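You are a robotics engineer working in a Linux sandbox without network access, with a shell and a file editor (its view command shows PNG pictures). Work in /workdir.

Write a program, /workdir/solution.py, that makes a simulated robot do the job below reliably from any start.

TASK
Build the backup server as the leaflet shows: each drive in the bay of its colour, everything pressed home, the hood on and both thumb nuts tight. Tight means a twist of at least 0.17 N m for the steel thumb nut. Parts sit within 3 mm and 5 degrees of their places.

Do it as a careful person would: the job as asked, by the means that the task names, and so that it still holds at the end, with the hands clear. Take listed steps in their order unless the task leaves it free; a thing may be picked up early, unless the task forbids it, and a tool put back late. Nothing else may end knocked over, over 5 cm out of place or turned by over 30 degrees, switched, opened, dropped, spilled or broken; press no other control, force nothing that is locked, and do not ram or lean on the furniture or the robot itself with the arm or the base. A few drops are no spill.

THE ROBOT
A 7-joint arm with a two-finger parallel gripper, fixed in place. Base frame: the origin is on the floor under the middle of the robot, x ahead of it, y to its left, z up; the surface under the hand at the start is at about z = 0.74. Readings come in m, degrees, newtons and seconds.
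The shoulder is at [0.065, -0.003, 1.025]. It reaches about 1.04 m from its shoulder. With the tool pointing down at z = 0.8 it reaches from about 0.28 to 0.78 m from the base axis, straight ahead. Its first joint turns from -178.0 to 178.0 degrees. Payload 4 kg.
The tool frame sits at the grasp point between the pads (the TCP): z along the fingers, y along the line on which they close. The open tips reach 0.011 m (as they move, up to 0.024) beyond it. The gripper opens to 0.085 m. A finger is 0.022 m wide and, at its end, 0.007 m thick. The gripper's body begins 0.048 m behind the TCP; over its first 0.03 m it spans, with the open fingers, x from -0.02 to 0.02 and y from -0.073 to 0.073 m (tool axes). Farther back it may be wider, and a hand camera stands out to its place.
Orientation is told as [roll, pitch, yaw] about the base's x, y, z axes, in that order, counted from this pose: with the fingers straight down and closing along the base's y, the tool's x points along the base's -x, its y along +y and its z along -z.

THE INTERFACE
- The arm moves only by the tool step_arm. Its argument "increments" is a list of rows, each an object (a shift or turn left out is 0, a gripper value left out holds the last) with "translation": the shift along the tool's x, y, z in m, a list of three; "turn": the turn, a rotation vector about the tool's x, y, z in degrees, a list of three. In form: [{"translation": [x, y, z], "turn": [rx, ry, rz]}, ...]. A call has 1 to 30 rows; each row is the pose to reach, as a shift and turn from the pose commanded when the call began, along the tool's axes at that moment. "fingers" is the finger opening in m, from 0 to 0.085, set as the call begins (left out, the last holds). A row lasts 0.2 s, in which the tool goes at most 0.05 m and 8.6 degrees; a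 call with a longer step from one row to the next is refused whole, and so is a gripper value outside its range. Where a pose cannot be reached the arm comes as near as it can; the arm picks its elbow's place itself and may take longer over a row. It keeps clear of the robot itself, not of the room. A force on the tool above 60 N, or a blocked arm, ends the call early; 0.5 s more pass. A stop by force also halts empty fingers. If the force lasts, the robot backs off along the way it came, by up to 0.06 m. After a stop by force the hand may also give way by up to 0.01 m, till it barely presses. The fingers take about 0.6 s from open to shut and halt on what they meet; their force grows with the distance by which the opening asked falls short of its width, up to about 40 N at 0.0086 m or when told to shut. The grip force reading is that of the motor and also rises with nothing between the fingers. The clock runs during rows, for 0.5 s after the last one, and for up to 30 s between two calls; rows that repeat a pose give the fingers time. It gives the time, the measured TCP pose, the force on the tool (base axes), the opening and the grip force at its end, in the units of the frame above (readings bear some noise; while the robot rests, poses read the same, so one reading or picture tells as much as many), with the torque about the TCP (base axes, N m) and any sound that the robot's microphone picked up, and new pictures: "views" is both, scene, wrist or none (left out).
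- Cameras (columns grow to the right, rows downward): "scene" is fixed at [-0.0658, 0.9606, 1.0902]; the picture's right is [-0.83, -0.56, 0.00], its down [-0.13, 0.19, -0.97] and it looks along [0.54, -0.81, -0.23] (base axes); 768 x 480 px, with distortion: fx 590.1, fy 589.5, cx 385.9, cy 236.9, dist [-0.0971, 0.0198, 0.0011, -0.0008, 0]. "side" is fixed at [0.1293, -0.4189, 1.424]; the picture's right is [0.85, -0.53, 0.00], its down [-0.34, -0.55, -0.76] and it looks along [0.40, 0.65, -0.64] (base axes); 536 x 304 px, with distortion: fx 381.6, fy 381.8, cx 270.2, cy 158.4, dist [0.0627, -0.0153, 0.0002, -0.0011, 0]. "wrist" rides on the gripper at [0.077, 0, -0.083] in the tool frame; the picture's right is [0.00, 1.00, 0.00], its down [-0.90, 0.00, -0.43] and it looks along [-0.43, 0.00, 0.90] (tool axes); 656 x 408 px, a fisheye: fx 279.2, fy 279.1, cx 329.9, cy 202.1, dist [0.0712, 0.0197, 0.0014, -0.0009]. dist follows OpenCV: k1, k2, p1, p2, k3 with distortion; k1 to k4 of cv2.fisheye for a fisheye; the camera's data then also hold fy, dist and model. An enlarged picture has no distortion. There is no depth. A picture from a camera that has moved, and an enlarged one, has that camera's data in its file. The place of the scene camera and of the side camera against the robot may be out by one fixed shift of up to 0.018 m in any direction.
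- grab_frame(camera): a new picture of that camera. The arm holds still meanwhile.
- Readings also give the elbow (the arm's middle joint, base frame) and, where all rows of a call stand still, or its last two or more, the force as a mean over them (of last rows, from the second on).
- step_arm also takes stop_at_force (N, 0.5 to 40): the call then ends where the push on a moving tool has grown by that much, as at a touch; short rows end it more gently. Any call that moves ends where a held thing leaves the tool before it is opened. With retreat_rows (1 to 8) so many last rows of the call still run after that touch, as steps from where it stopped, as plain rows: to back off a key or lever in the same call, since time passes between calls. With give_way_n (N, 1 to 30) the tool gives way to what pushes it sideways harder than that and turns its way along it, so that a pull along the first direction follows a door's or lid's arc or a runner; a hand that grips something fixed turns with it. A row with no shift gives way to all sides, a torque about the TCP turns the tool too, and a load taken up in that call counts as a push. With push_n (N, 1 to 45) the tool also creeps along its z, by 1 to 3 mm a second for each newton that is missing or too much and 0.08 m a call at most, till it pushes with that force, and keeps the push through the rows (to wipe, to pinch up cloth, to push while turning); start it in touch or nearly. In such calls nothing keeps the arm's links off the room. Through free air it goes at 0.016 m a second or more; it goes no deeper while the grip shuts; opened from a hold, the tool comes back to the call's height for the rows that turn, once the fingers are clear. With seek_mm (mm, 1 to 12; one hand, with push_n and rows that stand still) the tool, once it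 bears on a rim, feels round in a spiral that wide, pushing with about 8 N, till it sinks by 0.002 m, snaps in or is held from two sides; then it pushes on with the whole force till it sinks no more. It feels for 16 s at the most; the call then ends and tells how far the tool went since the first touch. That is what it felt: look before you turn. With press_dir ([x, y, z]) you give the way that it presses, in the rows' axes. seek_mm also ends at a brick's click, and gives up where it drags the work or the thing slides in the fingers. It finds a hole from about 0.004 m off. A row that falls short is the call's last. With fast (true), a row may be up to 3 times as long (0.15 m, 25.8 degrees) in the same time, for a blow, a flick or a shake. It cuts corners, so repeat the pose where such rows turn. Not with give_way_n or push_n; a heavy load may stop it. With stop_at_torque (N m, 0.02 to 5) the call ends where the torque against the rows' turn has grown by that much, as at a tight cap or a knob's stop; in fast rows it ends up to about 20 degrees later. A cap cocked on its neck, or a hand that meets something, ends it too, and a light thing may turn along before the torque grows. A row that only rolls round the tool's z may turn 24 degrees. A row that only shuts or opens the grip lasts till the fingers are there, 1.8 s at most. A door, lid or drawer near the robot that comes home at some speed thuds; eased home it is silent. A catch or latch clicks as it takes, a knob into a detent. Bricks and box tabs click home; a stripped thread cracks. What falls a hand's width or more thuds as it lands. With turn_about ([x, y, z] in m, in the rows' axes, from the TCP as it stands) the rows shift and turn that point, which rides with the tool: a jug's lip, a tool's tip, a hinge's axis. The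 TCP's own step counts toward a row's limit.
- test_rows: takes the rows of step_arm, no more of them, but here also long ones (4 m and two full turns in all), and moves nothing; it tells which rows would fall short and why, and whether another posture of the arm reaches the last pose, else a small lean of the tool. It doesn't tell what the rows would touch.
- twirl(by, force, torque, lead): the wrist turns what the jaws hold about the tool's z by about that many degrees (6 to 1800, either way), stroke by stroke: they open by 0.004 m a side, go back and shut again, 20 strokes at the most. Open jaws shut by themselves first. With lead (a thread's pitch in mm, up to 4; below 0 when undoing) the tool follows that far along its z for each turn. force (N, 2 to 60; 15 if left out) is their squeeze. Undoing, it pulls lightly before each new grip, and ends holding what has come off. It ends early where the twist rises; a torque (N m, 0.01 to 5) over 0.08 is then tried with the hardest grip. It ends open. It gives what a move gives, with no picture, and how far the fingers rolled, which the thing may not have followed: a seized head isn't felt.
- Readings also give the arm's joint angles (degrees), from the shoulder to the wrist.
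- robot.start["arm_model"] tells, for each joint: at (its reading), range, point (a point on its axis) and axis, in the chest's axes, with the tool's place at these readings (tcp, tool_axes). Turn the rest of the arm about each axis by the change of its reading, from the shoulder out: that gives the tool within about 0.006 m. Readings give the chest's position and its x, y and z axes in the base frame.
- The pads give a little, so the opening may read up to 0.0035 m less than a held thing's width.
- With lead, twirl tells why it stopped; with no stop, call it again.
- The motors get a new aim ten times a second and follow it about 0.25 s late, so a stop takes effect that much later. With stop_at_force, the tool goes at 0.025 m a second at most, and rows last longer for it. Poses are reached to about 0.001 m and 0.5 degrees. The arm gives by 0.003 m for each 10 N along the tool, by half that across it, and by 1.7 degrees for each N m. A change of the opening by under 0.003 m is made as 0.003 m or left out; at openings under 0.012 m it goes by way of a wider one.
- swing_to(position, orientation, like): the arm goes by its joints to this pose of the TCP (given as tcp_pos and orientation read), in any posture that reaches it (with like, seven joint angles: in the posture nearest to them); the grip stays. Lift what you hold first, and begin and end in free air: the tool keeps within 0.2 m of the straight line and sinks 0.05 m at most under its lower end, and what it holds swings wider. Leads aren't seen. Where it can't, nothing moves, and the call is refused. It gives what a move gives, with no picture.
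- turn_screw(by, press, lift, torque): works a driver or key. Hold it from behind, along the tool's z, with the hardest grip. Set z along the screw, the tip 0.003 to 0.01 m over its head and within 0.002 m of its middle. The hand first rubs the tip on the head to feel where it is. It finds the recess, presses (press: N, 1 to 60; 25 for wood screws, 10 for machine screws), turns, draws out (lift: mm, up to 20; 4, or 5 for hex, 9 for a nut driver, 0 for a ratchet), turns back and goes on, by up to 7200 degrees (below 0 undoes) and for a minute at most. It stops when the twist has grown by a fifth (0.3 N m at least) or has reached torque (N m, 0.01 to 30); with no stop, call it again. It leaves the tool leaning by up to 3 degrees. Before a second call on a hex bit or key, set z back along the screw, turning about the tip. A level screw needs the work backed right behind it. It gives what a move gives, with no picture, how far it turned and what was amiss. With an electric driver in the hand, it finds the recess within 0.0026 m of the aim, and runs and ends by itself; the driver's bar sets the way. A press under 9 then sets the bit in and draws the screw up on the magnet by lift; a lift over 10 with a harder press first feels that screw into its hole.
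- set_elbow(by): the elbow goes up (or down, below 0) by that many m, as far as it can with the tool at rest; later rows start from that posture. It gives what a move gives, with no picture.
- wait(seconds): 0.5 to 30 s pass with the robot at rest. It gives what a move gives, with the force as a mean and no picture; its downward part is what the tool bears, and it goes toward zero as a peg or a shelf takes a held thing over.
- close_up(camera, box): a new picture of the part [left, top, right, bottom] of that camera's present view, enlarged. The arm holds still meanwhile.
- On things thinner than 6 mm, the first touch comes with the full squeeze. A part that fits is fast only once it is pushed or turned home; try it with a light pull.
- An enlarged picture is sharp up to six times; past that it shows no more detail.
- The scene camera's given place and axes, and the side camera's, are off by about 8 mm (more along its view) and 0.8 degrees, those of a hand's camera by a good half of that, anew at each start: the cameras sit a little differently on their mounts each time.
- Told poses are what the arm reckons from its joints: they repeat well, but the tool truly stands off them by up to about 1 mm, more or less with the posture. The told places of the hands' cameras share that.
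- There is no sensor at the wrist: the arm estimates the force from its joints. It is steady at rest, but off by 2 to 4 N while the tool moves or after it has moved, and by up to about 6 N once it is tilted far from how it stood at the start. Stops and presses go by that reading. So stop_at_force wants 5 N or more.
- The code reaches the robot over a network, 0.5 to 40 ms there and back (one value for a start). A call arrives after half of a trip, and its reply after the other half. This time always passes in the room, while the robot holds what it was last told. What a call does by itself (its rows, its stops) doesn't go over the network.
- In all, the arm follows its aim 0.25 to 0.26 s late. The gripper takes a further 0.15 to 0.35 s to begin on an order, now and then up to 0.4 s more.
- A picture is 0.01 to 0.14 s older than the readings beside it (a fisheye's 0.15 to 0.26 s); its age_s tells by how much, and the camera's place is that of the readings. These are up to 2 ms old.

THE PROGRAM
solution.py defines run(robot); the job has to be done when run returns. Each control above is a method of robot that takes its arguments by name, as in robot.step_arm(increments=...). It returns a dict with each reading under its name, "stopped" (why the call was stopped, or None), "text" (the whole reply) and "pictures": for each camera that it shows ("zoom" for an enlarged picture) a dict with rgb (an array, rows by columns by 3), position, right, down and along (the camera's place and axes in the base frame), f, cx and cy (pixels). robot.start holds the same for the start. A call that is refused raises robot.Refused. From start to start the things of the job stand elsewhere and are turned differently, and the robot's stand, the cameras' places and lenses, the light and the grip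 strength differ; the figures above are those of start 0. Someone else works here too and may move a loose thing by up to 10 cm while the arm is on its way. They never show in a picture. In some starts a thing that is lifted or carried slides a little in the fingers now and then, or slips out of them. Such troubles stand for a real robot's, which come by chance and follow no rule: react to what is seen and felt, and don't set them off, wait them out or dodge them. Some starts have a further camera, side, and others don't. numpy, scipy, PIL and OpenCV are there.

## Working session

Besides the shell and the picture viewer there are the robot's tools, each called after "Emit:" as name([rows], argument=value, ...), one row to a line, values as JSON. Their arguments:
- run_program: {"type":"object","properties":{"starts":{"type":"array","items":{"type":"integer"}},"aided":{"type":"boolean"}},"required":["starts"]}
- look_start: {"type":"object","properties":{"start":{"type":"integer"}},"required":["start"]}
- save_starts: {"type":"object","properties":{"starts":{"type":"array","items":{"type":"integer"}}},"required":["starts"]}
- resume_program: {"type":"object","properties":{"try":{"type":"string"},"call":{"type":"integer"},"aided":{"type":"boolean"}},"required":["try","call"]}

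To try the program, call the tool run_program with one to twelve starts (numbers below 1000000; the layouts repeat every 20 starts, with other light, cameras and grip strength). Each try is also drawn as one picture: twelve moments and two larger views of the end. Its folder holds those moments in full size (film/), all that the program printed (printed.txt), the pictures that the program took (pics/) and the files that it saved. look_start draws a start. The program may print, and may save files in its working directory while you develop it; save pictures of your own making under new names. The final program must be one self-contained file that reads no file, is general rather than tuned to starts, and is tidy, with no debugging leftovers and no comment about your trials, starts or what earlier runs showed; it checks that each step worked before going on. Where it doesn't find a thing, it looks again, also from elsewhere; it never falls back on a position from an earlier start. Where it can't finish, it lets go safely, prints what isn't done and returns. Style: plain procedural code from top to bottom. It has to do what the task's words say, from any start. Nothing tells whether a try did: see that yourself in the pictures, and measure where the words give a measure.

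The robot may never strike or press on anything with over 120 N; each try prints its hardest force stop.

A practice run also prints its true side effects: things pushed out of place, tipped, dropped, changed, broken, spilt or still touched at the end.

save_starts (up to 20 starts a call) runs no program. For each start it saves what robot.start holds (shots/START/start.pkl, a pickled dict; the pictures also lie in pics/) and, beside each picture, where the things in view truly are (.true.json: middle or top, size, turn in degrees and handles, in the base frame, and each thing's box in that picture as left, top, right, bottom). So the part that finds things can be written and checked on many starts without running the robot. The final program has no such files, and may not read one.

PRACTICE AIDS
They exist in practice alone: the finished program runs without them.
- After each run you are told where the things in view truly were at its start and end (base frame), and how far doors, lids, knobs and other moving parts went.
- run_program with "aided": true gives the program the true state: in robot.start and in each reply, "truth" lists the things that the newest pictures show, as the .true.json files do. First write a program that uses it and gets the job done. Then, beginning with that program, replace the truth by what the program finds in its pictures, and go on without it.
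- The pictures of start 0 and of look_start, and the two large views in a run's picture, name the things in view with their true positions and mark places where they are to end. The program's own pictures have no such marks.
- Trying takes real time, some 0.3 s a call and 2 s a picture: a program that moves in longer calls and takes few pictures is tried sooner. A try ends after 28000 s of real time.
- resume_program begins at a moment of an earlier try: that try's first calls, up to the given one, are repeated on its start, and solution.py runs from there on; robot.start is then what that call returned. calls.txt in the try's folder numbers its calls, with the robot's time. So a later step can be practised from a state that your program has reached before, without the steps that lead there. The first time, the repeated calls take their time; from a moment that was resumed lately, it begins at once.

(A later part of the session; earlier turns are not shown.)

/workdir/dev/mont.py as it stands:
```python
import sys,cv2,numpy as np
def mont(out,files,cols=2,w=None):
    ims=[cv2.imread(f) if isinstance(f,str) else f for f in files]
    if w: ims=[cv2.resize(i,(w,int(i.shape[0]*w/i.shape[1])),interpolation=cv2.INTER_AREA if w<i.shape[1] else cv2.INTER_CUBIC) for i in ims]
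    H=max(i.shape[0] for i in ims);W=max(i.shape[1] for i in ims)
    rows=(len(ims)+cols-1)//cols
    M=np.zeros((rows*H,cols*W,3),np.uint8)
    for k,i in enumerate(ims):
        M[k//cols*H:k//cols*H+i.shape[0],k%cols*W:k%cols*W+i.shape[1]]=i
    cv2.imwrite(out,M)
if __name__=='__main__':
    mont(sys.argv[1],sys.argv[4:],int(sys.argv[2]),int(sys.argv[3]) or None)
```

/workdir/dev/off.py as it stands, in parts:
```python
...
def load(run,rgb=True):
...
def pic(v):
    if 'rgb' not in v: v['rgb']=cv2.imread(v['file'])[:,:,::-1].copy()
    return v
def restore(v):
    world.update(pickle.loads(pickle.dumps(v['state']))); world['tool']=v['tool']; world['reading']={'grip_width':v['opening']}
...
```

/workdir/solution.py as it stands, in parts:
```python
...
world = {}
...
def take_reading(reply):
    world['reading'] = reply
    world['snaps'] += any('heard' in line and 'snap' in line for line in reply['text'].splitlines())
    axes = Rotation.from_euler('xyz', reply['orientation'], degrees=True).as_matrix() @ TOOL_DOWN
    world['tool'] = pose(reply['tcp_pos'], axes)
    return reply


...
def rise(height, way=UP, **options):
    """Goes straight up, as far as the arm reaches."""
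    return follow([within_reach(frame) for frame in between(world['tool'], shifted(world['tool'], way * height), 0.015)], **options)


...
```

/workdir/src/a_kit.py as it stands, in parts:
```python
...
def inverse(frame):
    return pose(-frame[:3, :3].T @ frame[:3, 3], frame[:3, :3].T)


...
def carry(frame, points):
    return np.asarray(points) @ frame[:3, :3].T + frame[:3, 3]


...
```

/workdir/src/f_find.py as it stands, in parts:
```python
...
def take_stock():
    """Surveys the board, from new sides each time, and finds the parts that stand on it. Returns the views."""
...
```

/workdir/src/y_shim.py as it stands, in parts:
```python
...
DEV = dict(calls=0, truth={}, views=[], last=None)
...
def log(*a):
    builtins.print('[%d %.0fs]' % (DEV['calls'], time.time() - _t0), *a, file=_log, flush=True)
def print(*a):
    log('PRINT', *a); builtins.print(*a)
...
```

```bash
cd /workdir && awk -F'[][ ]' '$2>=383 && $2<=402' runs/020_start19/log.txt | grep -v -E "PIC |CLOSEST" | cut -c1-300; echo; awk -F'[][ ]' '$2>=350 && $2<=376' runs/020_start19/log.txt | grep -v -E "PIC |CLOSEST" | cut -c1-360; grep -h -o "fingers=0.0 .* w[0-9.]*" runs/020_start{6,15,19,9}/log.txt | awk '{print $NF}' | sort | uniq -c | tr '\n' ' '
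```

```text
[383 1274s] RECOGNISE far nut 0.98 [535.3 159.2 755.9] y-57.2 t[0. 0.] ERR [0.3 0.2 0.9] dyaw 33.8 tilt 0/0 
[383 1276s] PLAN far nut ('cost 0.3', '[536.  156.8 777.4] y107.8 t[6.7 2.1]', 'w 23 open 37', 'twist 0', 'None') 3s
[384 1279s]    step_ increme=2 fingers=0.0374 t1038 [581.8  93.6 964.1] [-18.3, -3.6, -111.2] F [-0.8, -0.7, -1.1] w37.2 J [3, 49, -10, 50, 1, 99, 57]  
[385 1282s]    step_ increme=22 t1043 [536.5 157.  958. ] [0.0, -7.2, 107.7] F [-2.3, -0.4, -1.2] w37.2 J [28, 31, 23, 83, -20, 70, -73]  
[386 1286s]    step_ increme=5 stop_at=12.0 t1050 [535.5 155.7 809.6] [0.1, -6.7, 107.8] F [-0.5, -0.4, 0.9] w37.2 J [25, 42, 18, 94, -26, 49, -66]  
[387 1286s] STILL_THERE far nut True ERR [0.3 0.2 0.9] dyaw -86.2 tilt 0/0 
[388 1287s]    step_ increme=2 t1050 [535.7 157.3 797.1] [0.2, -7.2, 107.8] F [0.3, -0.9, 0.6] w37.2 J [25, 44, 18, 94, -26, 48, -65]  
[389 1290s]    step_ increme=2 stop_at=9.0 t1052 [536.2 156.7 783.8] [0.2, -6.9, 107.8] F [-2.3, -0.7, 0.6] w37.2 J [25, 45, 17, 94, -27, 46, -65] stopped in row 2: the force on the tool changed by as much as was aske 
[390 1292s]    step_ increme=5 t1054 [535.9 157.1 833.6] [0.0, -6.9, 107.8] F [-1.3, -1.3, -1.8] w37.2 J [26, 40, 19, 93, -24, 52, -67]  
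[390 1292s] PICK_UP far nut FAILED 
[390 1292s] CHECK_SEAT far nut False  
[391 1295s]    step_ increme=14 fingers=0.0374 t1057 [480.5 207.3 968.1] [-17.2, -6.6, 78.1] F [-0.9, -0.6, -0.5] w37.2 J [58, 17, 35, 108, -7, 41, -124]  
[393 1299s]    step_ increme=17 fingers=0.085 t1062 [553.1 229.5 967.8] [17.3, -6.4, 136.6] F [-1.2, -1.1, -0.3] w85.3 J [30, 51, 15, 44, -10, 104, -62]  
[394 1301s] RECOGNISE far nut 0.98 [534.8 159.4 755.9] y146.7 t[0. 0.] ERR [-0.2  0.4  0.9] dyaw 57.7 tilt 0/0 
[394 1304s] PLAN far nut ('cost 0.3', '[535.9 157.2 777.4] y116.7 t[6.3 3.1]', 'w 23 open 37', 'twist 0', 'None') 2s
[395 1308s]    step_ increme=2 fingers=0.0374 t1067 [553.1 229.6 968. ] [17.3, -6.4, 136.5] F [-1.2, -1.1, -0.3] w37.7 J [30, 51, 15, 44, -10, 104, -62]  
[396 1310s]    step_ increme=8 t1069 [536.4 156.9 961.5] [0.1, -6.8, 116.8] F [-2.2, -0.1, -0.2] w37.7 J [25, 31, 18, 81, -17, 72, -67]  
[397 1315s]    step_ increme=5 stop_at=12.0 t1076 [535.6 157.8 809.6] [0.3, -6.8, 116.8] F [-2.1, -0.1, -0.2] w37.7 J [23, 43, 15, 92, -22, 50, -61]  
[398 1316s] STILL_THERE far nut True ERR [-0.2  0.4  0.9] dyaw 87.7 tilt 0/0 
[399 1317s]    step_ increme=2 t1077 [536.  156.9 797.3] [-0.2, -7.3, 116.9] F [-3.3, -1.2, -0.2] w37.7 J [22, 44, 14, 93, -22, 48, -59]  
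[400 1320s]    step_ increme=2 stop_at=9.0 t1078 [536.3 157.  783.7] [-0.2, -7.0, 116.5] F [-0.7, -1.0, 0.9] w37.7 J [22, 45, 14, 94, -23, 46, -59] stopped in row 2: the force on the tool changed by as much as was aske 
[401 1322s]    step_ increme=5 t1080 [535.8 157.1 833.5] [-0.3, -7.0, 116.5] F [-1.8, -0.3, -1.7] w37.7 J [23, 40, 15, 92, -21, 52, -62]  
[401 1322s] PICK_UP far nut FAILED 
[401 1322s] CHECK_SEAT far nut False  
[402 1327s]    step_ increme=30 fingers=0.0374 t1087 [533.4 167.  979.3] [9.1, -8.2, -55.0] F [-1.3, -1.4, -1.0] w37.7 J [7, 24, -23, 92, 19, 56, 89]  

[350 989s] STILL_THERE near nut True ERR [0.2 0.2 0.9] dyaw -5.4 tilt 0/0 
[351 990s]    step_ increme=2 t798 [490.3 387.1 798.3] [0.0, -14.7, -24.1] F [-1.9, -0.8, 0.1] w37.7 J [35, 52, -26, 82, 44, 54, 77]  
[352 991s]    step_ increme=2 stop_at=9.0 t800 [490.3 387.9 778.5] [0.0, -15.1, -24.6] F [-0.9, -1.0, 0.8] w37.7 J [36, 53, -25, 82, 45, 52, 74]  
[353 994s]    step_ increme=2 fingers=0.0 t802 [490.2 387.8 778.6] [0.0, -15.1, -24.6] F [-1.3, -1.1, 1.1] w23.7 J [36, 53, -25, 82, 45, 52, 74]  
[354 996s]    step_ increme=4 stop_at=20.0 t803 [490.4 387.9 809. ] [0.1, -15.1, -24.6] F [-0.7, -0.3, -1.5] w23.7 J [35, 51, -26, 82, 44, 56, 77]  
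[354 996s] PICK_UP near nut ok 
[355 999s]    step_ increme=7 t805 [546.  437.9 961.7] [0.1, -15.1, -30.2] F [-1.3, -0.8, -0.1] w23.7 J [40, 52, -28, 46, 37, 85, 90]  
[356 1001s]    step_ increme=2 stop_at=12.0 t807 [544.2 438.8 941.3] [0.1, -15.1, -30.2] F [-1.6, -0.2, -0.2] w23.7 J [39, 53, -27, 49, 37, 82, 88]  
[357 1003s] FOLLOW_BASE None  
[357 1003s] BRING_OVER_SEAT near nut True ERR [0.1 0.  0.6] dyaw -6.2 tilt 0/0 
[358 1004s]    step_ increme=2 stop_at=12.0 t808 [545.8 438.3 933.3] [-0.4, -14.8, -30.6] F [-2.0, 0.1, 0.2] w23.7 J [39, 54, -27, 48, 37, 82, 88]  
[359 1008s]    step_ increme=5 stop_at=7.0 t810 [545.3 438.4 924.7] [0.0, -15.1, -30.2] F [-1.0, 0.3, 1.1] w22.1 J [39, 54, -27, 50, 37, 80, 87] stopped in row 5: the force on the tool changed by as much as was aske 
[360 1022s]    step_ increme=10 push_n=8.0 seek_mm=4.0 t815 [545.1 438.3 924.5] [0.9, -15.4, -30.9] F [-0.2, 0.1, 0.5] w22.1 J [39, 53, -27, 52, 37, 79, 86] stopped in row 10: it sank and bears again, or is held from two sides; ['the tool went since the first touch: [-0.0002, -0.0001, -0.0002]']
[361 1025s]    step_ increme=6 push_n=2.0 give_wa=2.0 t817 [545.1 438.3 924.5] [0.9, -15.4, -30.9] F [-0.3, -0.3, 1.2] w22.1 J [39, 53, -27, 52, 37, 79, 86]  
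[361 1025s] INSERT near nut True fast False [0.1 0.1 5.4] 
[362 1027s]    step_ increme=2 fingers=0.0281 t818 [545.1 438.3 924.4] [0.9, -15.4, -30.9] F [-0.3, -0.1, 0.7] w28.3 J [39, 53, -27, 52, 37, 79, 86]  
[363 1028s]    step_ increme=4 stop_at=12.0 t820 [544.8 437.9 964. ] [0.9, -15.4, -30.9] F [-3.0, -0.2, -0.7] w28.1 J [40, 52, -27, 47, 36, 84, 89]  
[364 1030s]    step_ increme=7 fingers=0.085 t823 [ 546.7  391.8 1052. ] [14.6, 0.1, -28.9] F [-1.3, -0.5, -0.6] w85.3 J [18, 40, -40, 58, 21, 75, 101]  
[366 1034s]    step_ increme=18 fingers=0.085 t827 [ 581.3  419.8 1037.6] [-13.8, 10.5, -123.3] F [-1.9, -0.2, -0.5] w85.3 J [26, 55, -23, 26, 2, 96, 19]  
[367 1035s] FOLLOW_BASE [610.1 330.2 748.2] y-0.3 t[-0. -0.] ERR [0.  0.2 0.2] dyaw -0.3 tilt 0/0 
[367 1037s] CHECK_SEAT near nut True h 6.1 ERR [0.4 0.4 0.5] dyaw 3.1 tilt 1/0 
[368 1038s]    step_ increme=2 fingers=0.036 t830 [ 581.3  419.8 1037.9] [-13.8, 10.5, -123.3] F [-1.9, -0.2, -0.3] w36.4 J [26, 55, -23, 26, 2, 96, 19]  
[369 1040s]    step_ increme=11 t833 [550.  435.7 946.1] [0.1, -0.1, -138.4] F [-0.5, 0.4, -0.3] w36.4 J [38, 55, -13, 38, 11, 88, -4]  
[370 1041s]    step_ increme=2 stop_at=9.0 t835 [551.4 435.2 926.1] [0.1, -0.1, -138.4] F [-1.0, -1.8, 0.2] w36.4 J [38, 56, -13, 41, 11, 85, -4]  
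[371 1111s]    twirl by=1800.0 force=15.0 torque=0.25 lead=1.0 t896 [549.4 435.8 924. ] [0.3, -0.2, 60.9] F [-2.3, -0.1, -1.0] w35.6 J [48, 55, 21, 43, -18, 85, -153]  ['fingers rolled: 880.0', 'strokes: 6']
[372 1192s]    twirl by=1800.0 force=15.0 torque=0.25 lead=1.0 t967 [549.2 436.3 921.6] [-0.4, -0.5, 50.9] F [-2.1, -1.0, 0.2] w35.6 J [50, 55, 25, 44, -20, 84, -162]  ['fingers rolled: 910.0', 'strokes: 6']
[373 1259s]    twirl by=1800.0 force=15.0 torque=0.25 lead=1.0 t1015 [549.9 436.1 921. ] [-0.3, 0.7, -141.9] F [-1.7, -0.3, 0.9] w35.6 J [39, 54, -7, 43, 5, 82, -6] the twist at the wrist rose to the torque asked for ['fingers rolled: 372.0', 'strokes: 5']
[374 1260s]    step_ increme=2 fingers=0.036 t1016 [549.9 436.1 921. ] [-0.3, 0.7, -141.9] F [-1.8, -0.2, 0.9] w35.6 J [39, 54, -7, 43, 5, 82, -6]  
[375 1261s]    step_ increme=4 stop_at=12.0 t1018 [549.6 436.1 961. ] [-0.3, 0.7, -141.9] F [-1.3, -1.5, -1.7] w35.6 J [40, 54, -7, 38, 5, 88, -6]  
[375 1261s] TIGHTEN near nut True 
[376 1263s]    step_ increme=8 fingers=0.085 t1021 [ 458.9  410.6 1027.1] [16.2, 25.8, -136.4] F [-1.8, -0.7, -1.0] w84.8 J [59, 23, 3, 89, 27, 50, -31]  
      8 w0.0       5 w14.7       4 w14.8       1 w15.0       7 w15.1       5 w15.3       1 w15.9       1 w16.0       2 w16.1       3 w20.0       1 w20.1       1 w23.2       1 w23.7       3 w24.1       4 w3.9       3 w4.1       3 w40.0       2 w40.1       2 w6.0       2 w6.1       1 w67.9       2 w8.8       1 w9.2       1 w9.3 
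```

View /workdir/runs/020_start9/film.png

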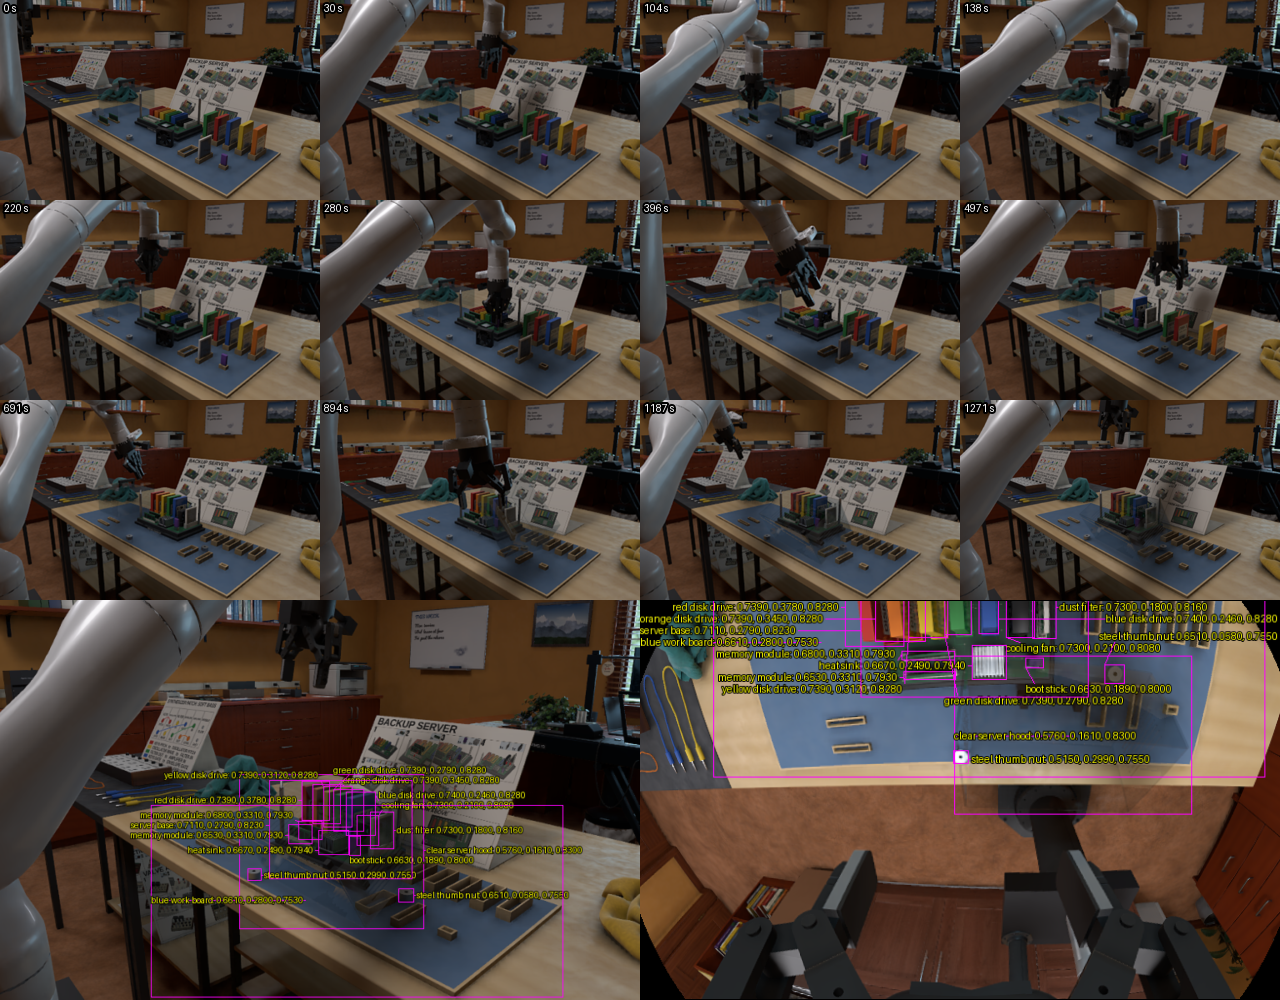

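```bash
cd /workdir && sed -n '326,333p' runs/020_start9/calls.txt | cut -c1-400; python - <<'E'
exec(open('/workdir/dev/off.py').read())
for r in sorted(glob.glob('runs/020_*')):
    d=pickle.load(open(r+'/views.pkl','rb'))
    for key in ('far memory','near nut'):
        if key in d['marks']:
            st=d['marks'][key][1]
            print(r,key,[(k[:4],tuple((carry(inverse(st['base']),f[:3,3])[:2]*1000).round().astype(int).tolist())) for k,f in st['stands'] if k!='drive'],len(st['stands']))
E
```

```text
326 712.3 s step_arm
327 714.4 s step_arm
328 716.2 s step_arm
329 717.9 s step_arm
330 717.9 s close_up
331 730.9 s step_arm
332 732.2 s step_arm
333 734.6 s step_arm
runs/020_start11 far memory [('stic', (-110, -335)), ('memo', (-125, 220)), ('memo', (-176, 220)), ('filt', (-110, -266))] 9
runs/020_start15 far memory [('stic', (-110, -334)), ('memo', (-125, 221)), ('filt', (-110, -265))] 8
runs/020_start15 near nut [('memo', (-124, 221)), ('memo', (-174, 220)), ('stic', (-110, -335)), ('filt', (-110, -264))] 9
runs/020_start16 far memory [('stic', (-110, -335)), ('memo', (-125, 220)), ('filt', (-110, -265))] 8
runs/020_start19 far memory [('stic', (-109, -335)), ('memo', (-126, 220)), ('filt', (-109, -265))] 7
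runs/020_start19 near nut [('memo', (-125, 219)), ('memo', (-176, 219)), ('stic', (-108, -335)), ('filt', (-108, -266))] 9
runs/020_start6 far memory [('stic', (-110, -335)), ('memo', (-126, 221)), ('filt', (-109, -265))] 8
runs/020_start6 near nut [('memo', (-125, 220)), ('memo', (-175, 220)), ('stic', (-109, -335)), ('filt', (-109, -265))] 9
runs/020_start9 far memory [('stic', (-110, -334)), ('memo', (-125, 221)), ('memo', (-174, 221)), ('filt', (-110, -265))] 9
```

```bash
cd /workdir && cat > dev/resume_head.py <<'E'

def restore_state(robot, run_dir, call):
    """state as of the newest picture at or before that call"""
    d = pickle.load(open('/workdir/' + run_dir + '/views.pkl', 'rb'))
    cands = [(v['call'], v['state']) for v in d['views'] if v['call'] <= call] + [m for m in d['marks'].values() if m[0] <= call]
    st = sorted(cands, key=lambda c: c[0])[-1][1]
    world.update(st); world['robot'] = robot
    DEV['calls'] = call
    reply = robot.grab_frame(camera='wrist'); world['lens'] = reply['pictures']['wrist']
    take_reading(robot.wait(seconds=0.5))
    for p in world['parts'].values():
        for k, v in dict(refused=[], blocked=0).items(): p.setdefault(k, v)
E
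cat > dev/t_block.py <<'E'

def _run(robot):
    restore_state(robot, 'runs/020_start9', 327)
    log(world['reading']['text'])
    for k in range(8):
        stop = rise(0.02, stop_at_force=20)
        log(stop, world['reading']['elbow'], world['reading']['torque'])
        if stop:
            log(world['reading']['text']); break
    robot.grab_frame(camera='scene')
    for k in range(3):
        r = robot.wait(seconds=1)
    log(r['text'])
E
cat src/[a-m]_*.py src/y_shim.py dev/resume_head.py dev/t_block.py > solution.py
```

```text
(no output)
```

Emit:
resume_program(try="runs/020_start9", call=327, aided=true)

```text
start 9: the program ran to its end; ended at 733 s after 14 calls; force stops 0; side effects: bs hood is still touched; picture: runs/021_start9/film.png
truly, at the start (base frame, m): cooling fan middle [0.583, 0.172, 0.778], turned -163.0 degrees; dust filter middle [0.6, 0.015, 0.785], turned -90.0 degrees; clear server hood middle [0.74, 0.61, 0.825], turned -175.0 degrees; memory module middle [0.585, 0.5, 0.763], turned -90.0 degrees; memory module middle [0.535, 0.5, 0.763], turned -90.0 degrees; heat sink middle [0.57, 0.61, 0.764], turned -90.0 degrees; boot stick middle [0.6, -0.055, 0.77], turned -90.0 degrees; red disk drive middle [0.745, 0.053, 0.798], turned -90.0 degrees; orange disk drive middle [0.745, -0.088, 0.798], turned -90.0 degrees; yellow disk drive middle [0.745, -0.041, 0.798], turned -90.0 degrees; green disk drive middle [0.745, 0.1, 0.798], turned -90.0 degrees; blue disk drive middle [0.745, 0.006, 0.798], turned -90.0 degrees; steel thumb nut middle [0.52, 0.292, 0.755], turned 51.0 degrees; steel thumb nut middle [0.65, 0.051, 0.755], turned -36.0 degrees
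truly, at the end (base frame, m): cooling fan middle [0.728, 0.21, 0.808], turned -90.0 degrees; dust filter middle [0.728, 0.179, 0.816], turned -90.0 degrees; clear server hood middle [0.732, 0.598, 1.014], turned -175.0 degrees; memory module middle [0.679, 0.332, 0.793], turned -90.0 degrees; memory module middle [0.652, 0.332, 0.793], turned -90.0 degrees; heat sink middle [0.665, 0.25, 0.794], turned -90.0 degrees; boot stick middle [0.66, 0.19, 0.8], turned -90.0 degrees; red disk drive middle [0.738, 0.378, 0.828], turned -90.0 degrees; orange disk drive middle [0.738, 0.345, 0.828], turned -90.0 degrees; yellow disk drive middle [0.738, 0.312, 0.828], turned -90.0 degrees; green disk drive middle [0.738, 0.279, 0.828], turned -90.0 degrees; blue disk drive middle [0.738, 0.246, 0.828], turned -90.0 degrees; steel thumb nut middle [0.52, 0.292, 0.755], turned 51.0 degrees; steel thumb nut middle [0.65, 0.051, 0.755], turned -36.0 degrees; teal recital t-shirt middle [0.839, 0.84, 0.775], its own corners (two of the hem, then the upper outer ends) [[0.758, 0.844, 0.742], [0.834, 0.863, 0.741], [0.855, 0.741, 0.741], [0.779, 0.913, 0.743]], the middle of its top edge [0.931, 0.787, 0.742], 17% lying open
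```

```bash
cd /workdir && cut -c1-250 runs/021_start9/log.txt
```

```text
[329 684s]    wait seconds=0.5 t716 [705.5 607.9 936.2] [-0.2, 60.1, -175.6] F [-0.6, -1.8, -4.4] w16.1 J [65, 71, 30, 36, 30, 43, -76]  
[329 684s] clock: 715.5
tcp_pos: [0.7055, 0.6079, 0.9362]
orientation: [-0.2, 60.1, -175.6]
contact_force: [-0.6, -1.8, -4.4]
mean force: [-0.79, -2.02, -4.43]
torque: [0.05, 0.09, 0.18]
grip_width: 0.0161
gripper_force: 42.3
joint angles: [65.0, 70.6, 30.4, 36.5, 30.1, 42.9, -75.6]
elbow: [0.2342, 0.3582, 1.1619]
chest position: [0.0003, 0.0002, 1.025]
chest axes: [[1.0, 0.0, -0.0001], [0.0, 1.0, -0.0001], [0.0001, 0.0001, 1.0]]
stops so far: 4
[330 685s]    step_ increme=3 stop_at=20.0 t717 [706.  607.4 956.7] [-0.3, 60.1, -175.7] F [-1.2, -1.5, -5.8] w16.1 J [65, 69, 30, 36, 30, 44, -74]  
[330 685s] None [0.235, 0.3538, 1.1719] [0.14, 0.04, 0.23]
[331 686s]    step_ increme=3 stop_at=20.0 t718 [705.1 607.7 976.9] [-0.3, 60.1, -175.7] F [-1.9, -0.4, -4.1] w16.1 J [64, 68, 29, 34, 29, 46, -72]  
[331 686s] None [0.2359, 0.35, 1.1789] [-0.05, 0.14, 0.01]
[332 688s]    step_ increme=3 stop_at=20.0 t720 [705.6 607.2 995.9] [-0.3, 60.1, -175.6] F [0.1, -1.9, -6.2] w16.1 J [64, 67, 28, 32, 29, 48, -69]  
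[332 688s] None [0.2379, 0.3461, 1.1861] [-0.01, 0.03, 0.13]
[333 689s]    step_ increme=3 stop_at=20.0 t722 [ 705.   607.6 1015.8] [-0.2, 60.1, -175.6] F [-1.3, -2.7, -6.2] w16.1 J [63, 66, 27, 30, 28, 50, -67]  
[333 689s] None [0.2399, 0.342, 1.1913] [0.13, 0.1, 0.17]
[334 691s]    step_ increme=3 stop_at=20.0 t724 [ 706.1  607.9 1036. ] [-0.2, 60.1, -175.6] F [-2.3, -0.8, -4.9] w16.1 J [62, 66, 26, 27, 27, 53, -65]  
[334 691s] None [0.244, 0.339, 1.194] [0.14, -0.08, -0.02]
[335 692s]    step_ increme=3 stop_at=20.0 t725 [ 703.1  604.  1056.7] [-0.2, 60.1, -175.6] F [-0.8, -2.4, -3.8] w16.1 J [62, 64, 26, 26, 27, 54, -63]  
[335 692s] None [0.2431, 0.3341, 1.2038] [0.03, 0.29, 0.04]
[336 693s]    step_ increme=3 stop_at=20.0 t727 [ 700.5  599.1 1076.6] [-0.2, 60.1, -175.6] F [-2.3, -1.4, -4.3] w16.1 J [62, 63, 26, 26, 27, 55, -62]  
[336 693s] None [0.24, 0.329, 1.216] [0.18, 0.22, 0.06]
[337 694s]    step_ increme=3 stop_at=20.0 t729 [ 696.5  594.  1096.1] [-0.2, 60.1, -175.6] F [0.0, -0.6, -4.6] w16.1 J [62, 61, 26, 26, 27, 56, -60]  
[337 694s] None [0.2369, 0.3241, 1.226] [0.1, 0.24, 0.14]
[339 696s]    wait seconds=1.0 t730 [ 696.5  594.1 1096.3] [-0.2, 60.1, -175.6] F [-0.2, -0.6, -4.6] w16.1 J [62, 61, 26, 26, 27, 56, -60]  
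[340 698s]    wait seconds=1.0 t732 [ 696.5  594.1 1096.3] [-0.2, 60.1, -175.6] F [0.0, -0.6, -4.5] w16.1 J [62, 61, 26, 26, 27, 56, -60]  
[341 699s]    wait seconds=1.0 t733 [ 696.4  594.1 1096.3] [-0.2, 60.1, -175.6] F [0.0, -0.7, -4.5] w16.1 J [62, 61, 26, 26, 27, 56, -60]  
[341 699s] clock: 733.2
tcp_pos: [0.6964, 0.5941, 1.0963]
orientation: [-0.2, 60.1, -175.6]
contact_force: [0.0, -0.7, -4.5]
mean force: [-0.06, -0.61, -4.54]
torque: [0.11, 0.25, 0.14]
grip_width: 0.0161
gripper_force: 41.6
joint angles: [62.2, 61.0, 25.5, 26.2, 26.8, 56.5, -60.3]
elbow: [0.2369, 0.3241, 1.226]
chest position: [0.0003, 0.0002, 1.025]
chest axes: [[1.0, 0.0, -0.0001], [0.0, 1.0, -0.0001], [0.0001, 0.0001, 1.0]]
stops so far: 4
[341 699s] END
```

```bash
cd /workdir && cat > dev/s1.py <<'E'
exec(open('/workdir/dev/off.py').read())
run=sys.argv[1]; V=load(run,False)
idx=[i for i,v in enumerate(V) if 'take_stock' in v['tag']]
groups=np.split(idx,np.where(np.diff(idx)>1)[0]+1)
g=groups[int(sys.argv[2])]; views=[pic(V[i]) for i in g]; restore(views[-1])
look=lambda *a,**k: [views.pop(0)] if views else []
world['surveys']-=1
_h=hunt
def hunt(v,kind,colour,*a,**k):
    r=_h(v,kind,colour,*a,**k)
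    if kind in sys.argv[3:]: print(kind,[(np.round(carry(inverse(world['base']),f[:3,3])*1000).astype(int).tolist(),round(float(s),2)) for f,s in r[:5]])
    return r
vs=take_stock()
print({n[:7]:None if p['pose'] is None else (p['pose'][:2,3]*1000).astype(int).tolist() for n,p in world['parts'].items() if not p['home']},len(world['stands']))
cv2.imwrite('v/s.png',np.hstack([cv2.resize(v['rgb'][:,:,::-1],(500,500)) for v in vs[4:7]]))
E
python dev/s1.py runs/020_start19 0 memory "fan holder"; python dev/s1.py runs/020_start11 1 memory "fan holder"; python dev/s1.py runs/020_start6 0 memory "fan holder"
```

```text
memory [([-126, 220, 16], 0.87), ([44, 601, 3], 0.52), ([153, -178, 13], 0.5), ([131, 477, 8], 0.47)]
memory [([-177, 220, 14], 0.73), ([44, 601, 3], 0.52), ([153, -178, 13], 0.5), ([131, 477, 8], 0.47)]
fan holder []
{'far mem': [484, 550], 'near me': [433, 551], 'boot st': [499, -3], 'heat si': [469, 660], 'fan': [462, 240], 'filter': [499, 65], 'blue dr': [644, 54], 'green d': [644, 149], 'yellow ': [644, 9], 'orange ': [645, -38], 'red dri': [644, 102], 'hood': [630, 612], 'near nu': [494, 385], 'far nut': [534, 160]} 7
memory [([118, 509, 8], 0.52), ([174, -46, 10], 0.48)]
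memory [([118, 509, 8], 0.52), ([174, -46, 10], 0.48)]
fan holder []
{'far mem': None, 'near me': None, 'boot st': [549, -204], 'heat si': [519, 427], 'fan': [549, -69], 'filter': [549, -134], 'blue dr': [694, -144], 'green d': [694, -49], 'yellow ': [694, -191], 'orange ': [694, -237], 'red dri': [694, -96], 'hood': [633, 439], 'near nu': [521, 61], 'far nut': None} 9
memory [([-126, 221, 15], 0.76), ([179, 549, 7], 0.58), ([129, 476, 11], 0.56), ([211, -104, 7], 0.48), ([49, 576, 6], 0.48)]
memory [([-177, 220, 14], 0.73), ([179, 549, 7], 0.58), ([129, 476, 11], 0.56), ([211, -104, 7], 0.48), ([49, 576, 6], 0.48)]
fan holder []
{'far mem': [484, 450], 'near me': [433, 450], 'boot st': [498, -104], 'heat si': [469, 559], 'fan': None, 'filter': [499, -35], 'blue dr': [644, -45], 'green d': [644, 47], 'yellow ': [643, -90], 'orange ': [645, -139], 'red dri': [644, 1], 'hood': [583, 538], 'near nu': [441, 229], 'far nut': None} 8
```

View /workdir/v/s.png

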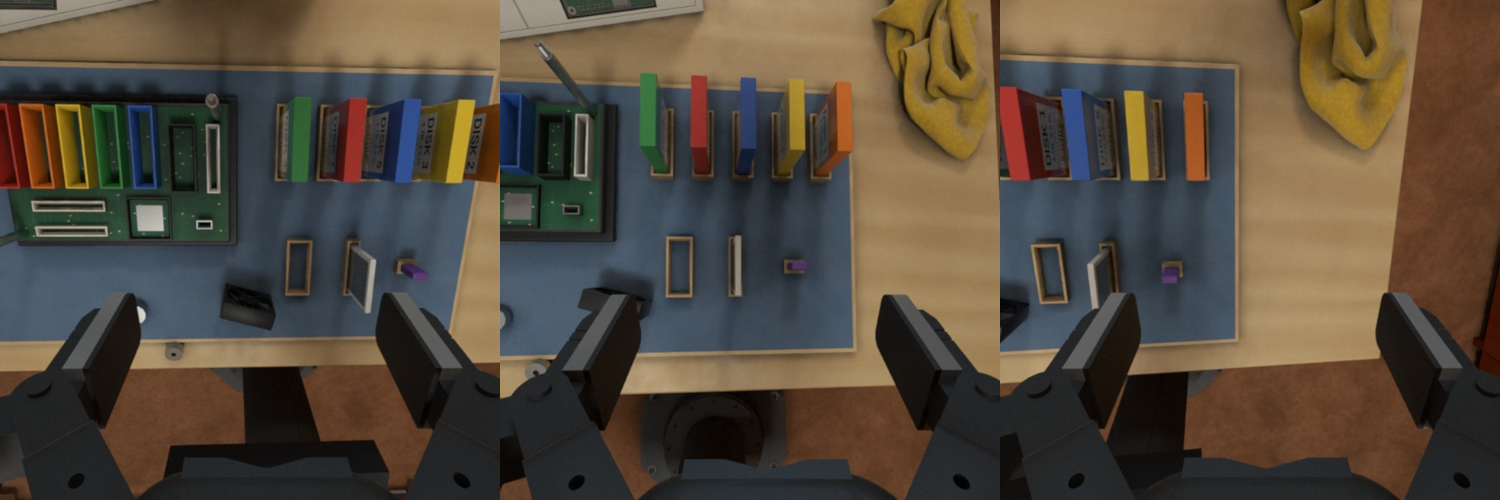

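```bash
cd /workdir && for f in runs/0{1,2}*/log.txt; do n=$(grep -c "PICK_UP\|fingers=0.0 " $f); grep -n "left the tool" $f | while IFS=: read ln rest; do echo "$f ($n)"; sed -n "1,${ln}p" $f | grep "=== INSTALL" | tail -1;  sed -n "1,${ln}p" $f | grep "fingers=0.0 " | tail -1 | cut -c1-100; echo "$rest" | cut -c1-120; done; done; ls runs | tr '\n' ' '
```

```text
runs/015_start0/log.txt (0)
lift 42.2 [0.5304, 0.5007, 0.9314] [-0.2, 29.9, -90.3] F [-1.1, -0.9, -0.6] w 0.0 29.9 stopped in row 3: the held thing 
runs/019_start0/log.txt (35)
[30 106s] === INSTALL far memory
[41 141s]    step_ increme=2 fingers=0.0 t100 [384.6 449.3 789.2] [0.0, 0.1, -90.0] F [-1.2, -0.6, 3
[43 143s]    step_ increme=4 stop_at=20.0 t101 [384.6 450.  812.4] [0.0, 0.1, -90.0] F [-1.1, -0.7, -1.5] w0.0 J [63, 47
runs/019_start3/log.txt (28)
[119 379s] === INSTALL heat sink
[130 396s]    step_ increme=2 fingers=0.0 t284 [424.9 523.3 784.8] [0.0, 7.0, 169.3] F [0.1, -0.3, 0
[133 400s]    step_ increme=16 t288 [441.2 460.9 978.4] [-0.2, 7.2, 171.1] F [0.2, -0.7, 0.5] w0.0 J [62, 40, 17, 62, -5
runs/019_start5/log.txt (29)
[120 390s] === INSTALL heat sink
[131 408s]    step_ increme=2 fingers=0.0 t291 [424.5 449.7 784. ] [0.0, 0.0, -14.8] F [-1.3, 0.9, 0
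[133 410s]    step_ increme=4 stop_at=20.0 t293 [423.9 448.9 814.2] [0.0, -0.1, -14.8] F [0.0, 1.3, 0.5] w27.6 J [43, 50
runs/020_start15/log.txt (34)
[259 749s] === INSTALL yellow drive
[270 770s]    step_ increme=2 fingers=0.0 t640 [ 645.1 -191.9  847.9] [-0.1, -0.3, 179.8] F [-1.4, 0
[272 775s]    step_ increme=15 t644 [ 644.5 -181.5 1051. ] [0.0, -0.2, 179.7] F [1.5, -1.3, 3.3] w0.0 J [-16, 46, 5, 37,
runs/020_start16/log.txt (11)
[30 134s] === INSTALL far memory
[41 168s]    step_ increme=2 fingers=0.0 t107 [385.3 549.4 788. ] [0.1, 0.2, -90.4] F [2.2, 0.3, -1.
[44 176s]    step_ increme=5 stop_at=12.0 t114 [478.4 381.5 910.5] [-0.2, -0.3, -89.9] F [2.4, 1.2, 0.2] w0.0 J [47, 41,
runs/020_start6/log.txt (32)
[208 655s] === INSTALL blue drive
[219 672s]    step_ increme=2 fingers=0.0 t546 [644.5 -44.8 848.1] [0.1, -0.2, -179.8] F [-1.4, -1.4
[220 674s]    step_ increme=4 stop_at=20.0 t547 [645.2 -44.8 878.7] [0.1, -0.2, -179.8] F [-1.4, -0.9, -0.1] w0.0 J [-3,
runs/020_start9/log.txt (29)
[316 865s] === INSTALL hood
[326 885s]    step_ increme=2 fingers=0.0 t712 [705.5 607.4 907.1] [0.1, 60.0, -175.8] F [-3.0, -3.4
[331 923s]    step_ increme=22 stop_at=12.0 t731 [ 707.   304.  1060.5] [-3.0, 51.5, -105.5] F [-3.5, 0.4, 0.1] w0.0 J [
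002_start0 003_start0 004_start0 005_start16 006_start0 007_start0 008_start0 009_start0 010_start0 011_start0 012_start0 013_start0 014_start0 015_start0 016_start1 016_start9 017_start23 017_start24 017_start25 017_start26 017_start29 017_start30 017_start31 017_start34 017_start36 017_start37 018_start0 018_start21 018_start43 018_start44 019_start0 019_start1 019_start2 019_start3 019_start4 019_start5 020_start11 020_start15 020_start16 020_start19 020_start6 020_start9 021_start9 
```

```bash
cd /workdir && T='=== |PLAN|RECOGNISE|STILL_THERE|PICK_UP|BRING_OVER_SEAT|SET_DOWN|INSERT|CHECK_SEAT|PRESS_ON_TOP|TIGHTEN|TAKE_STOCK|FIND_BASE|FAILED|left the' ; sed -n '/INSTALL yellow/,/DONE yellow/p' runs/020_start15/log.txt | grep -E "$T" | cut -c1-200;  sed -n '/INSTALL blue/,/DONE blue/p' runs/020_start6/log.txt | grep -E "$T" | cut -c1-200; for s in 6 15 19 9; do echo "== $s"; grep -E "FAILED|PRESS_ON_TOP|TAKE_STOCK|SET_DOWN|STILL_THERE .* False|fast False" runs/020_start$s/log.txt | head -14 | cut -c1-70 | tr '\n' '|'; echo; done
```

```text
[259 749s] === INSTALL yellow drive
[259 749s] CHECK_SEAT yellow drive False  
[263 757s] RECOGNISE yellow drive 1.07 [ 645.2 -191.6  798. ] y-0.5 t[0. 0.] ERR [ 0.2 -0.6 -0. ] dyaw -0.5 tilt 0/0 
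[263 757s] PLAN yellow drive ('cost 0.1', '[ 645.2 -191.6  847.5] y179.5 t[0. 0.]', 'w 15 open 29', 'twist 0', 'None') 0s
[267 765s] STILL_THERE yellow drive True ERR [ 0.2 -0.6 -0. ] dyaw -0.5 tilt 0/0 
[271 772s] PICK_UP yellow drive ok 
[272 775s]    step_ increme=15 t644 [ 644.5 -181.5 1051. ] [0.0, -0.2, 179.7] F [1.5, -1.3, 3.3] w0.0 J [-16, 46, 5, 37, -3, 98, 18] stopped in row 6: the held thing left the tool; the commanded pose 
[272 775s] BRING_OVER_SEAT yellow drive FAILED ERR [ -0.3   9.5 203.1] dyaw -0.3 tilt 0/0 
[274 780s] CHECK_SEAT yellow drive False  
[278 788s] RECOGNISE yellow drive 1.05 [ 645.3 -192.3  798. ] y-0.2 t[0. 0.] ERR [ 0.3 -0.3 -0. ] dyaw -0.2 tilt 0/0 
[278 789s] PLAN yellow drive ('cost 0.1', '[ 645.3 -192.3  847.5] y179.8 t[0. 0.]', 'w 15 open 29', 'twist 0', 'None') 0s
[282 795s] STILL_THERE yellow drive True ERR [ 0.3 -0.3 -0. ] dyaw -0.2 tilt 0/0 
[286 804s] PICK_UP yellow drive ok 
[289 818s] BRING_OVER_SEAT yellow drive True ERR [ 1.  -0.3 -0.3] dyaw -0.2 tilt 0/0 
[293 835s] INSERT yellow drive True fast True [ 0.3 -0.  -0. ] 
[299 849s] CHECK_SEAT yellow drive True h -0.0 ERR [ 0.4 -1.1 -0. ] dyaw -0.2 tilt 0/0 
[299 849s] === DONE yellow drive
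[208 655s] === INSTALL blue drive
[208 655s] CHECK_SEAT blue drive False  
[212 663s] RECOGNISE blue drive 1.04 [644.9 -44.5 798.4] y0.3 t[0. 0.] ERR [-0.1 -0.5  0.4] dyaw 0.3 tilt 0/0 
[212 663s] PLAN blue drive ('cost 0.1', '[644.9 -44.5 847.9] y-179.7 t[0. 0.]', 'w 15 open 29', 'twist 0', 'None') 0s
[216 669s] STILL_THERE blue drive True ERR [-0.1 -0.5  0.4] dyaw 0.3 tilt 0/0 
[220 674s]    step_ increme=4 stop_at=20.0 t547 [645.2 -44.8 878.7] [0.1, -0.2, -179.8] F [-1.4, -0.9, -0.1] w0.0 J [-3, 46, 2, 69, -2, 66, 6] stopped in row 4: the held thing left the tool; the comma
[222 677s] PICK_UP blue drive FAILED 
[222 677s] CHECK_SEAT blue drive False  
[226 684s] RECOGNISE blue drive 1.03 [645.3 -45.5 798.4] y-179.7 t[0. 0.] ERR [-0.7 -0.5  0.4] dyaw 0.3 tilt 0/0 
[226 685s] PLAN blue drive ('cost 0.1', '[645.3 -45.5 847.9] y-179.7 t[0. 0.]', 'w 15 open 29', 'twist 0', 'None') 0s
[230 691s] STILL_THERE blue drive True ERR [-0.7 -0.5  0.4] dyaw 0.3 tilt 0/0 
[234 698s] PICK_UP blue drive ok 
[237 708s] BRING_OVER_SEAT blue drive True ERR [-0.1  0.3  0. ] dyaw -0.1 tilt 0/0 
[241 726s] INSERT blue drive True fast True [-0.3 -0.3  0.1] 
[247 741s] CHECK_SEAT blue drive True h -0.7 ERR [-0.4 -0.5 -0.3] dyaw 0.5 tilt 0/0 
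[247 741s] === DONE blue drive
== 6
[30 135s] TAKE_STOCK far me:[484 450] near m:[433 450] boot s:[ 498 -1|[88 315s] PRESS_ON_TOP near memory |[158 539s] TAKE_STOCK fan:[459  93] filter:[498 -34] blue d:[644 -44] |[177 593s] INSERT fan True fast False [-0.9  0.8 -0.3] |[202 643s] INSERT filter True fast False [-0.2 -0.2 -0.2] |[222 677s] PICK_UP blue drive FAILED |[367 1097s] INSERT hood True fast False [ 0.4  0.9 -0. ] |[392 1182s] INSERT near nut True fast False [-0.9  1.3  4.4] |[426 1529s] TAKE_STOCK far nu:None stands 9 (7s)|[455 1645s] INSERT far nut True fast False [ 1.8 -2.3  5.2] |
== 15
[30 134s] TAKE_STOCK far me:[485 350] near m:[435 350] boot s:[ 499 -2|[61 250s] PRESS_ON_TOP far memory |[131 441s] SET_DOWN heat sink True |[178 566s] INSERT fan True fast False [ 0.3 -0.3  9.4] |[203 619s] INSERT filter True fast False [-0.6  0.   0.2] |[272 775s] BRING_OVER_SEAT yellow drive FAILED ERR [ -0.3   9.5 203.1]|[368 1041s] INSERT hood True fast False [-1.   0.5 -0.1] |[393 1108s] INSERT near nut True fast False [-3.4  0.3  5.4] |[432 1477s] INSERT far nut True fast False [ 0.5 -0.1  4.1] |
== 19
[30 127s] TAKE_STOCK far me:[484 550] near m:[433 551] boot s:[499  -3|[87 341s] PRESS_ON_TOP near memory |[160 495s] INSERT fan True fast False [-0.2  0.1 -0.2] |[185 550s] INSERT filter True fast False [-0.9 -0.6 -0.2] |[336 947s] INSERT hood True fast False [ 0.6 -1.6 -0.2] |[361 1025s] INSERT near nut True fast False [0.1 0.1 5.4] |[390 1292s] PICK_UP far nut FAILED |[401 1322s] PICK_UP far nut FAILED |[414 1364s] PICK_UP far nut FAILED |[426 1399s] PICK_UP far nut FAILED |[439 1432s] PICK_UP far nut FAILED |[452 1468s] PICK_UP far nut FAILED |[463 1499s] PICK_UP far nut FAILED |[476 1539s] PICK_UP far nut FAILED |
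== 9
[30 131s] TAKE_STOCK far me:[585 500] near m:[535 500] boot s:[600 -54|[87 328s] PRESS_ON_TOP near memory |[160 489s] INSERT fan True fast False [-0.6  0.1 -0. ] |[185 544s] INSERT filter True fast False [-0.8  0.6 -0.5] |[331 923s] INSERT hood FAILED fast False [  3.3  56.2 134.5] |[351 972s] TAKE_STOCK hood:None near n:[650  50] far nu:[520 291] stan|[375 1047s] TAKE_STOCK hood:None near n:[650  51] far nu:[520 291] sta|[399 1122s] TAKE_STOCK hood:None near n:[519 291] far nu:[650  53] sta|[423 1206s] TAKE_STOCK hood:None near n:[650  58] far nu:[520 291] sta|[453 1299s] TAKE_STOCK hood:None near n:[514 299] far nu:[650  58] sta|[466 1354s] STILL_THERE hood False ERR [ 2.3 77.5  4.5] dyaw -1.1 tilt|[466 1354s] PICK_UP hood FAILED |[488 1406s] TAKE_STOCK hood:None near n:[514 299] far nu:[650  58] sta|[506 1486s] STILL_THERE hood False ERR [ 42.   62.9 -16.3] dyaw 4.9 ti|
```

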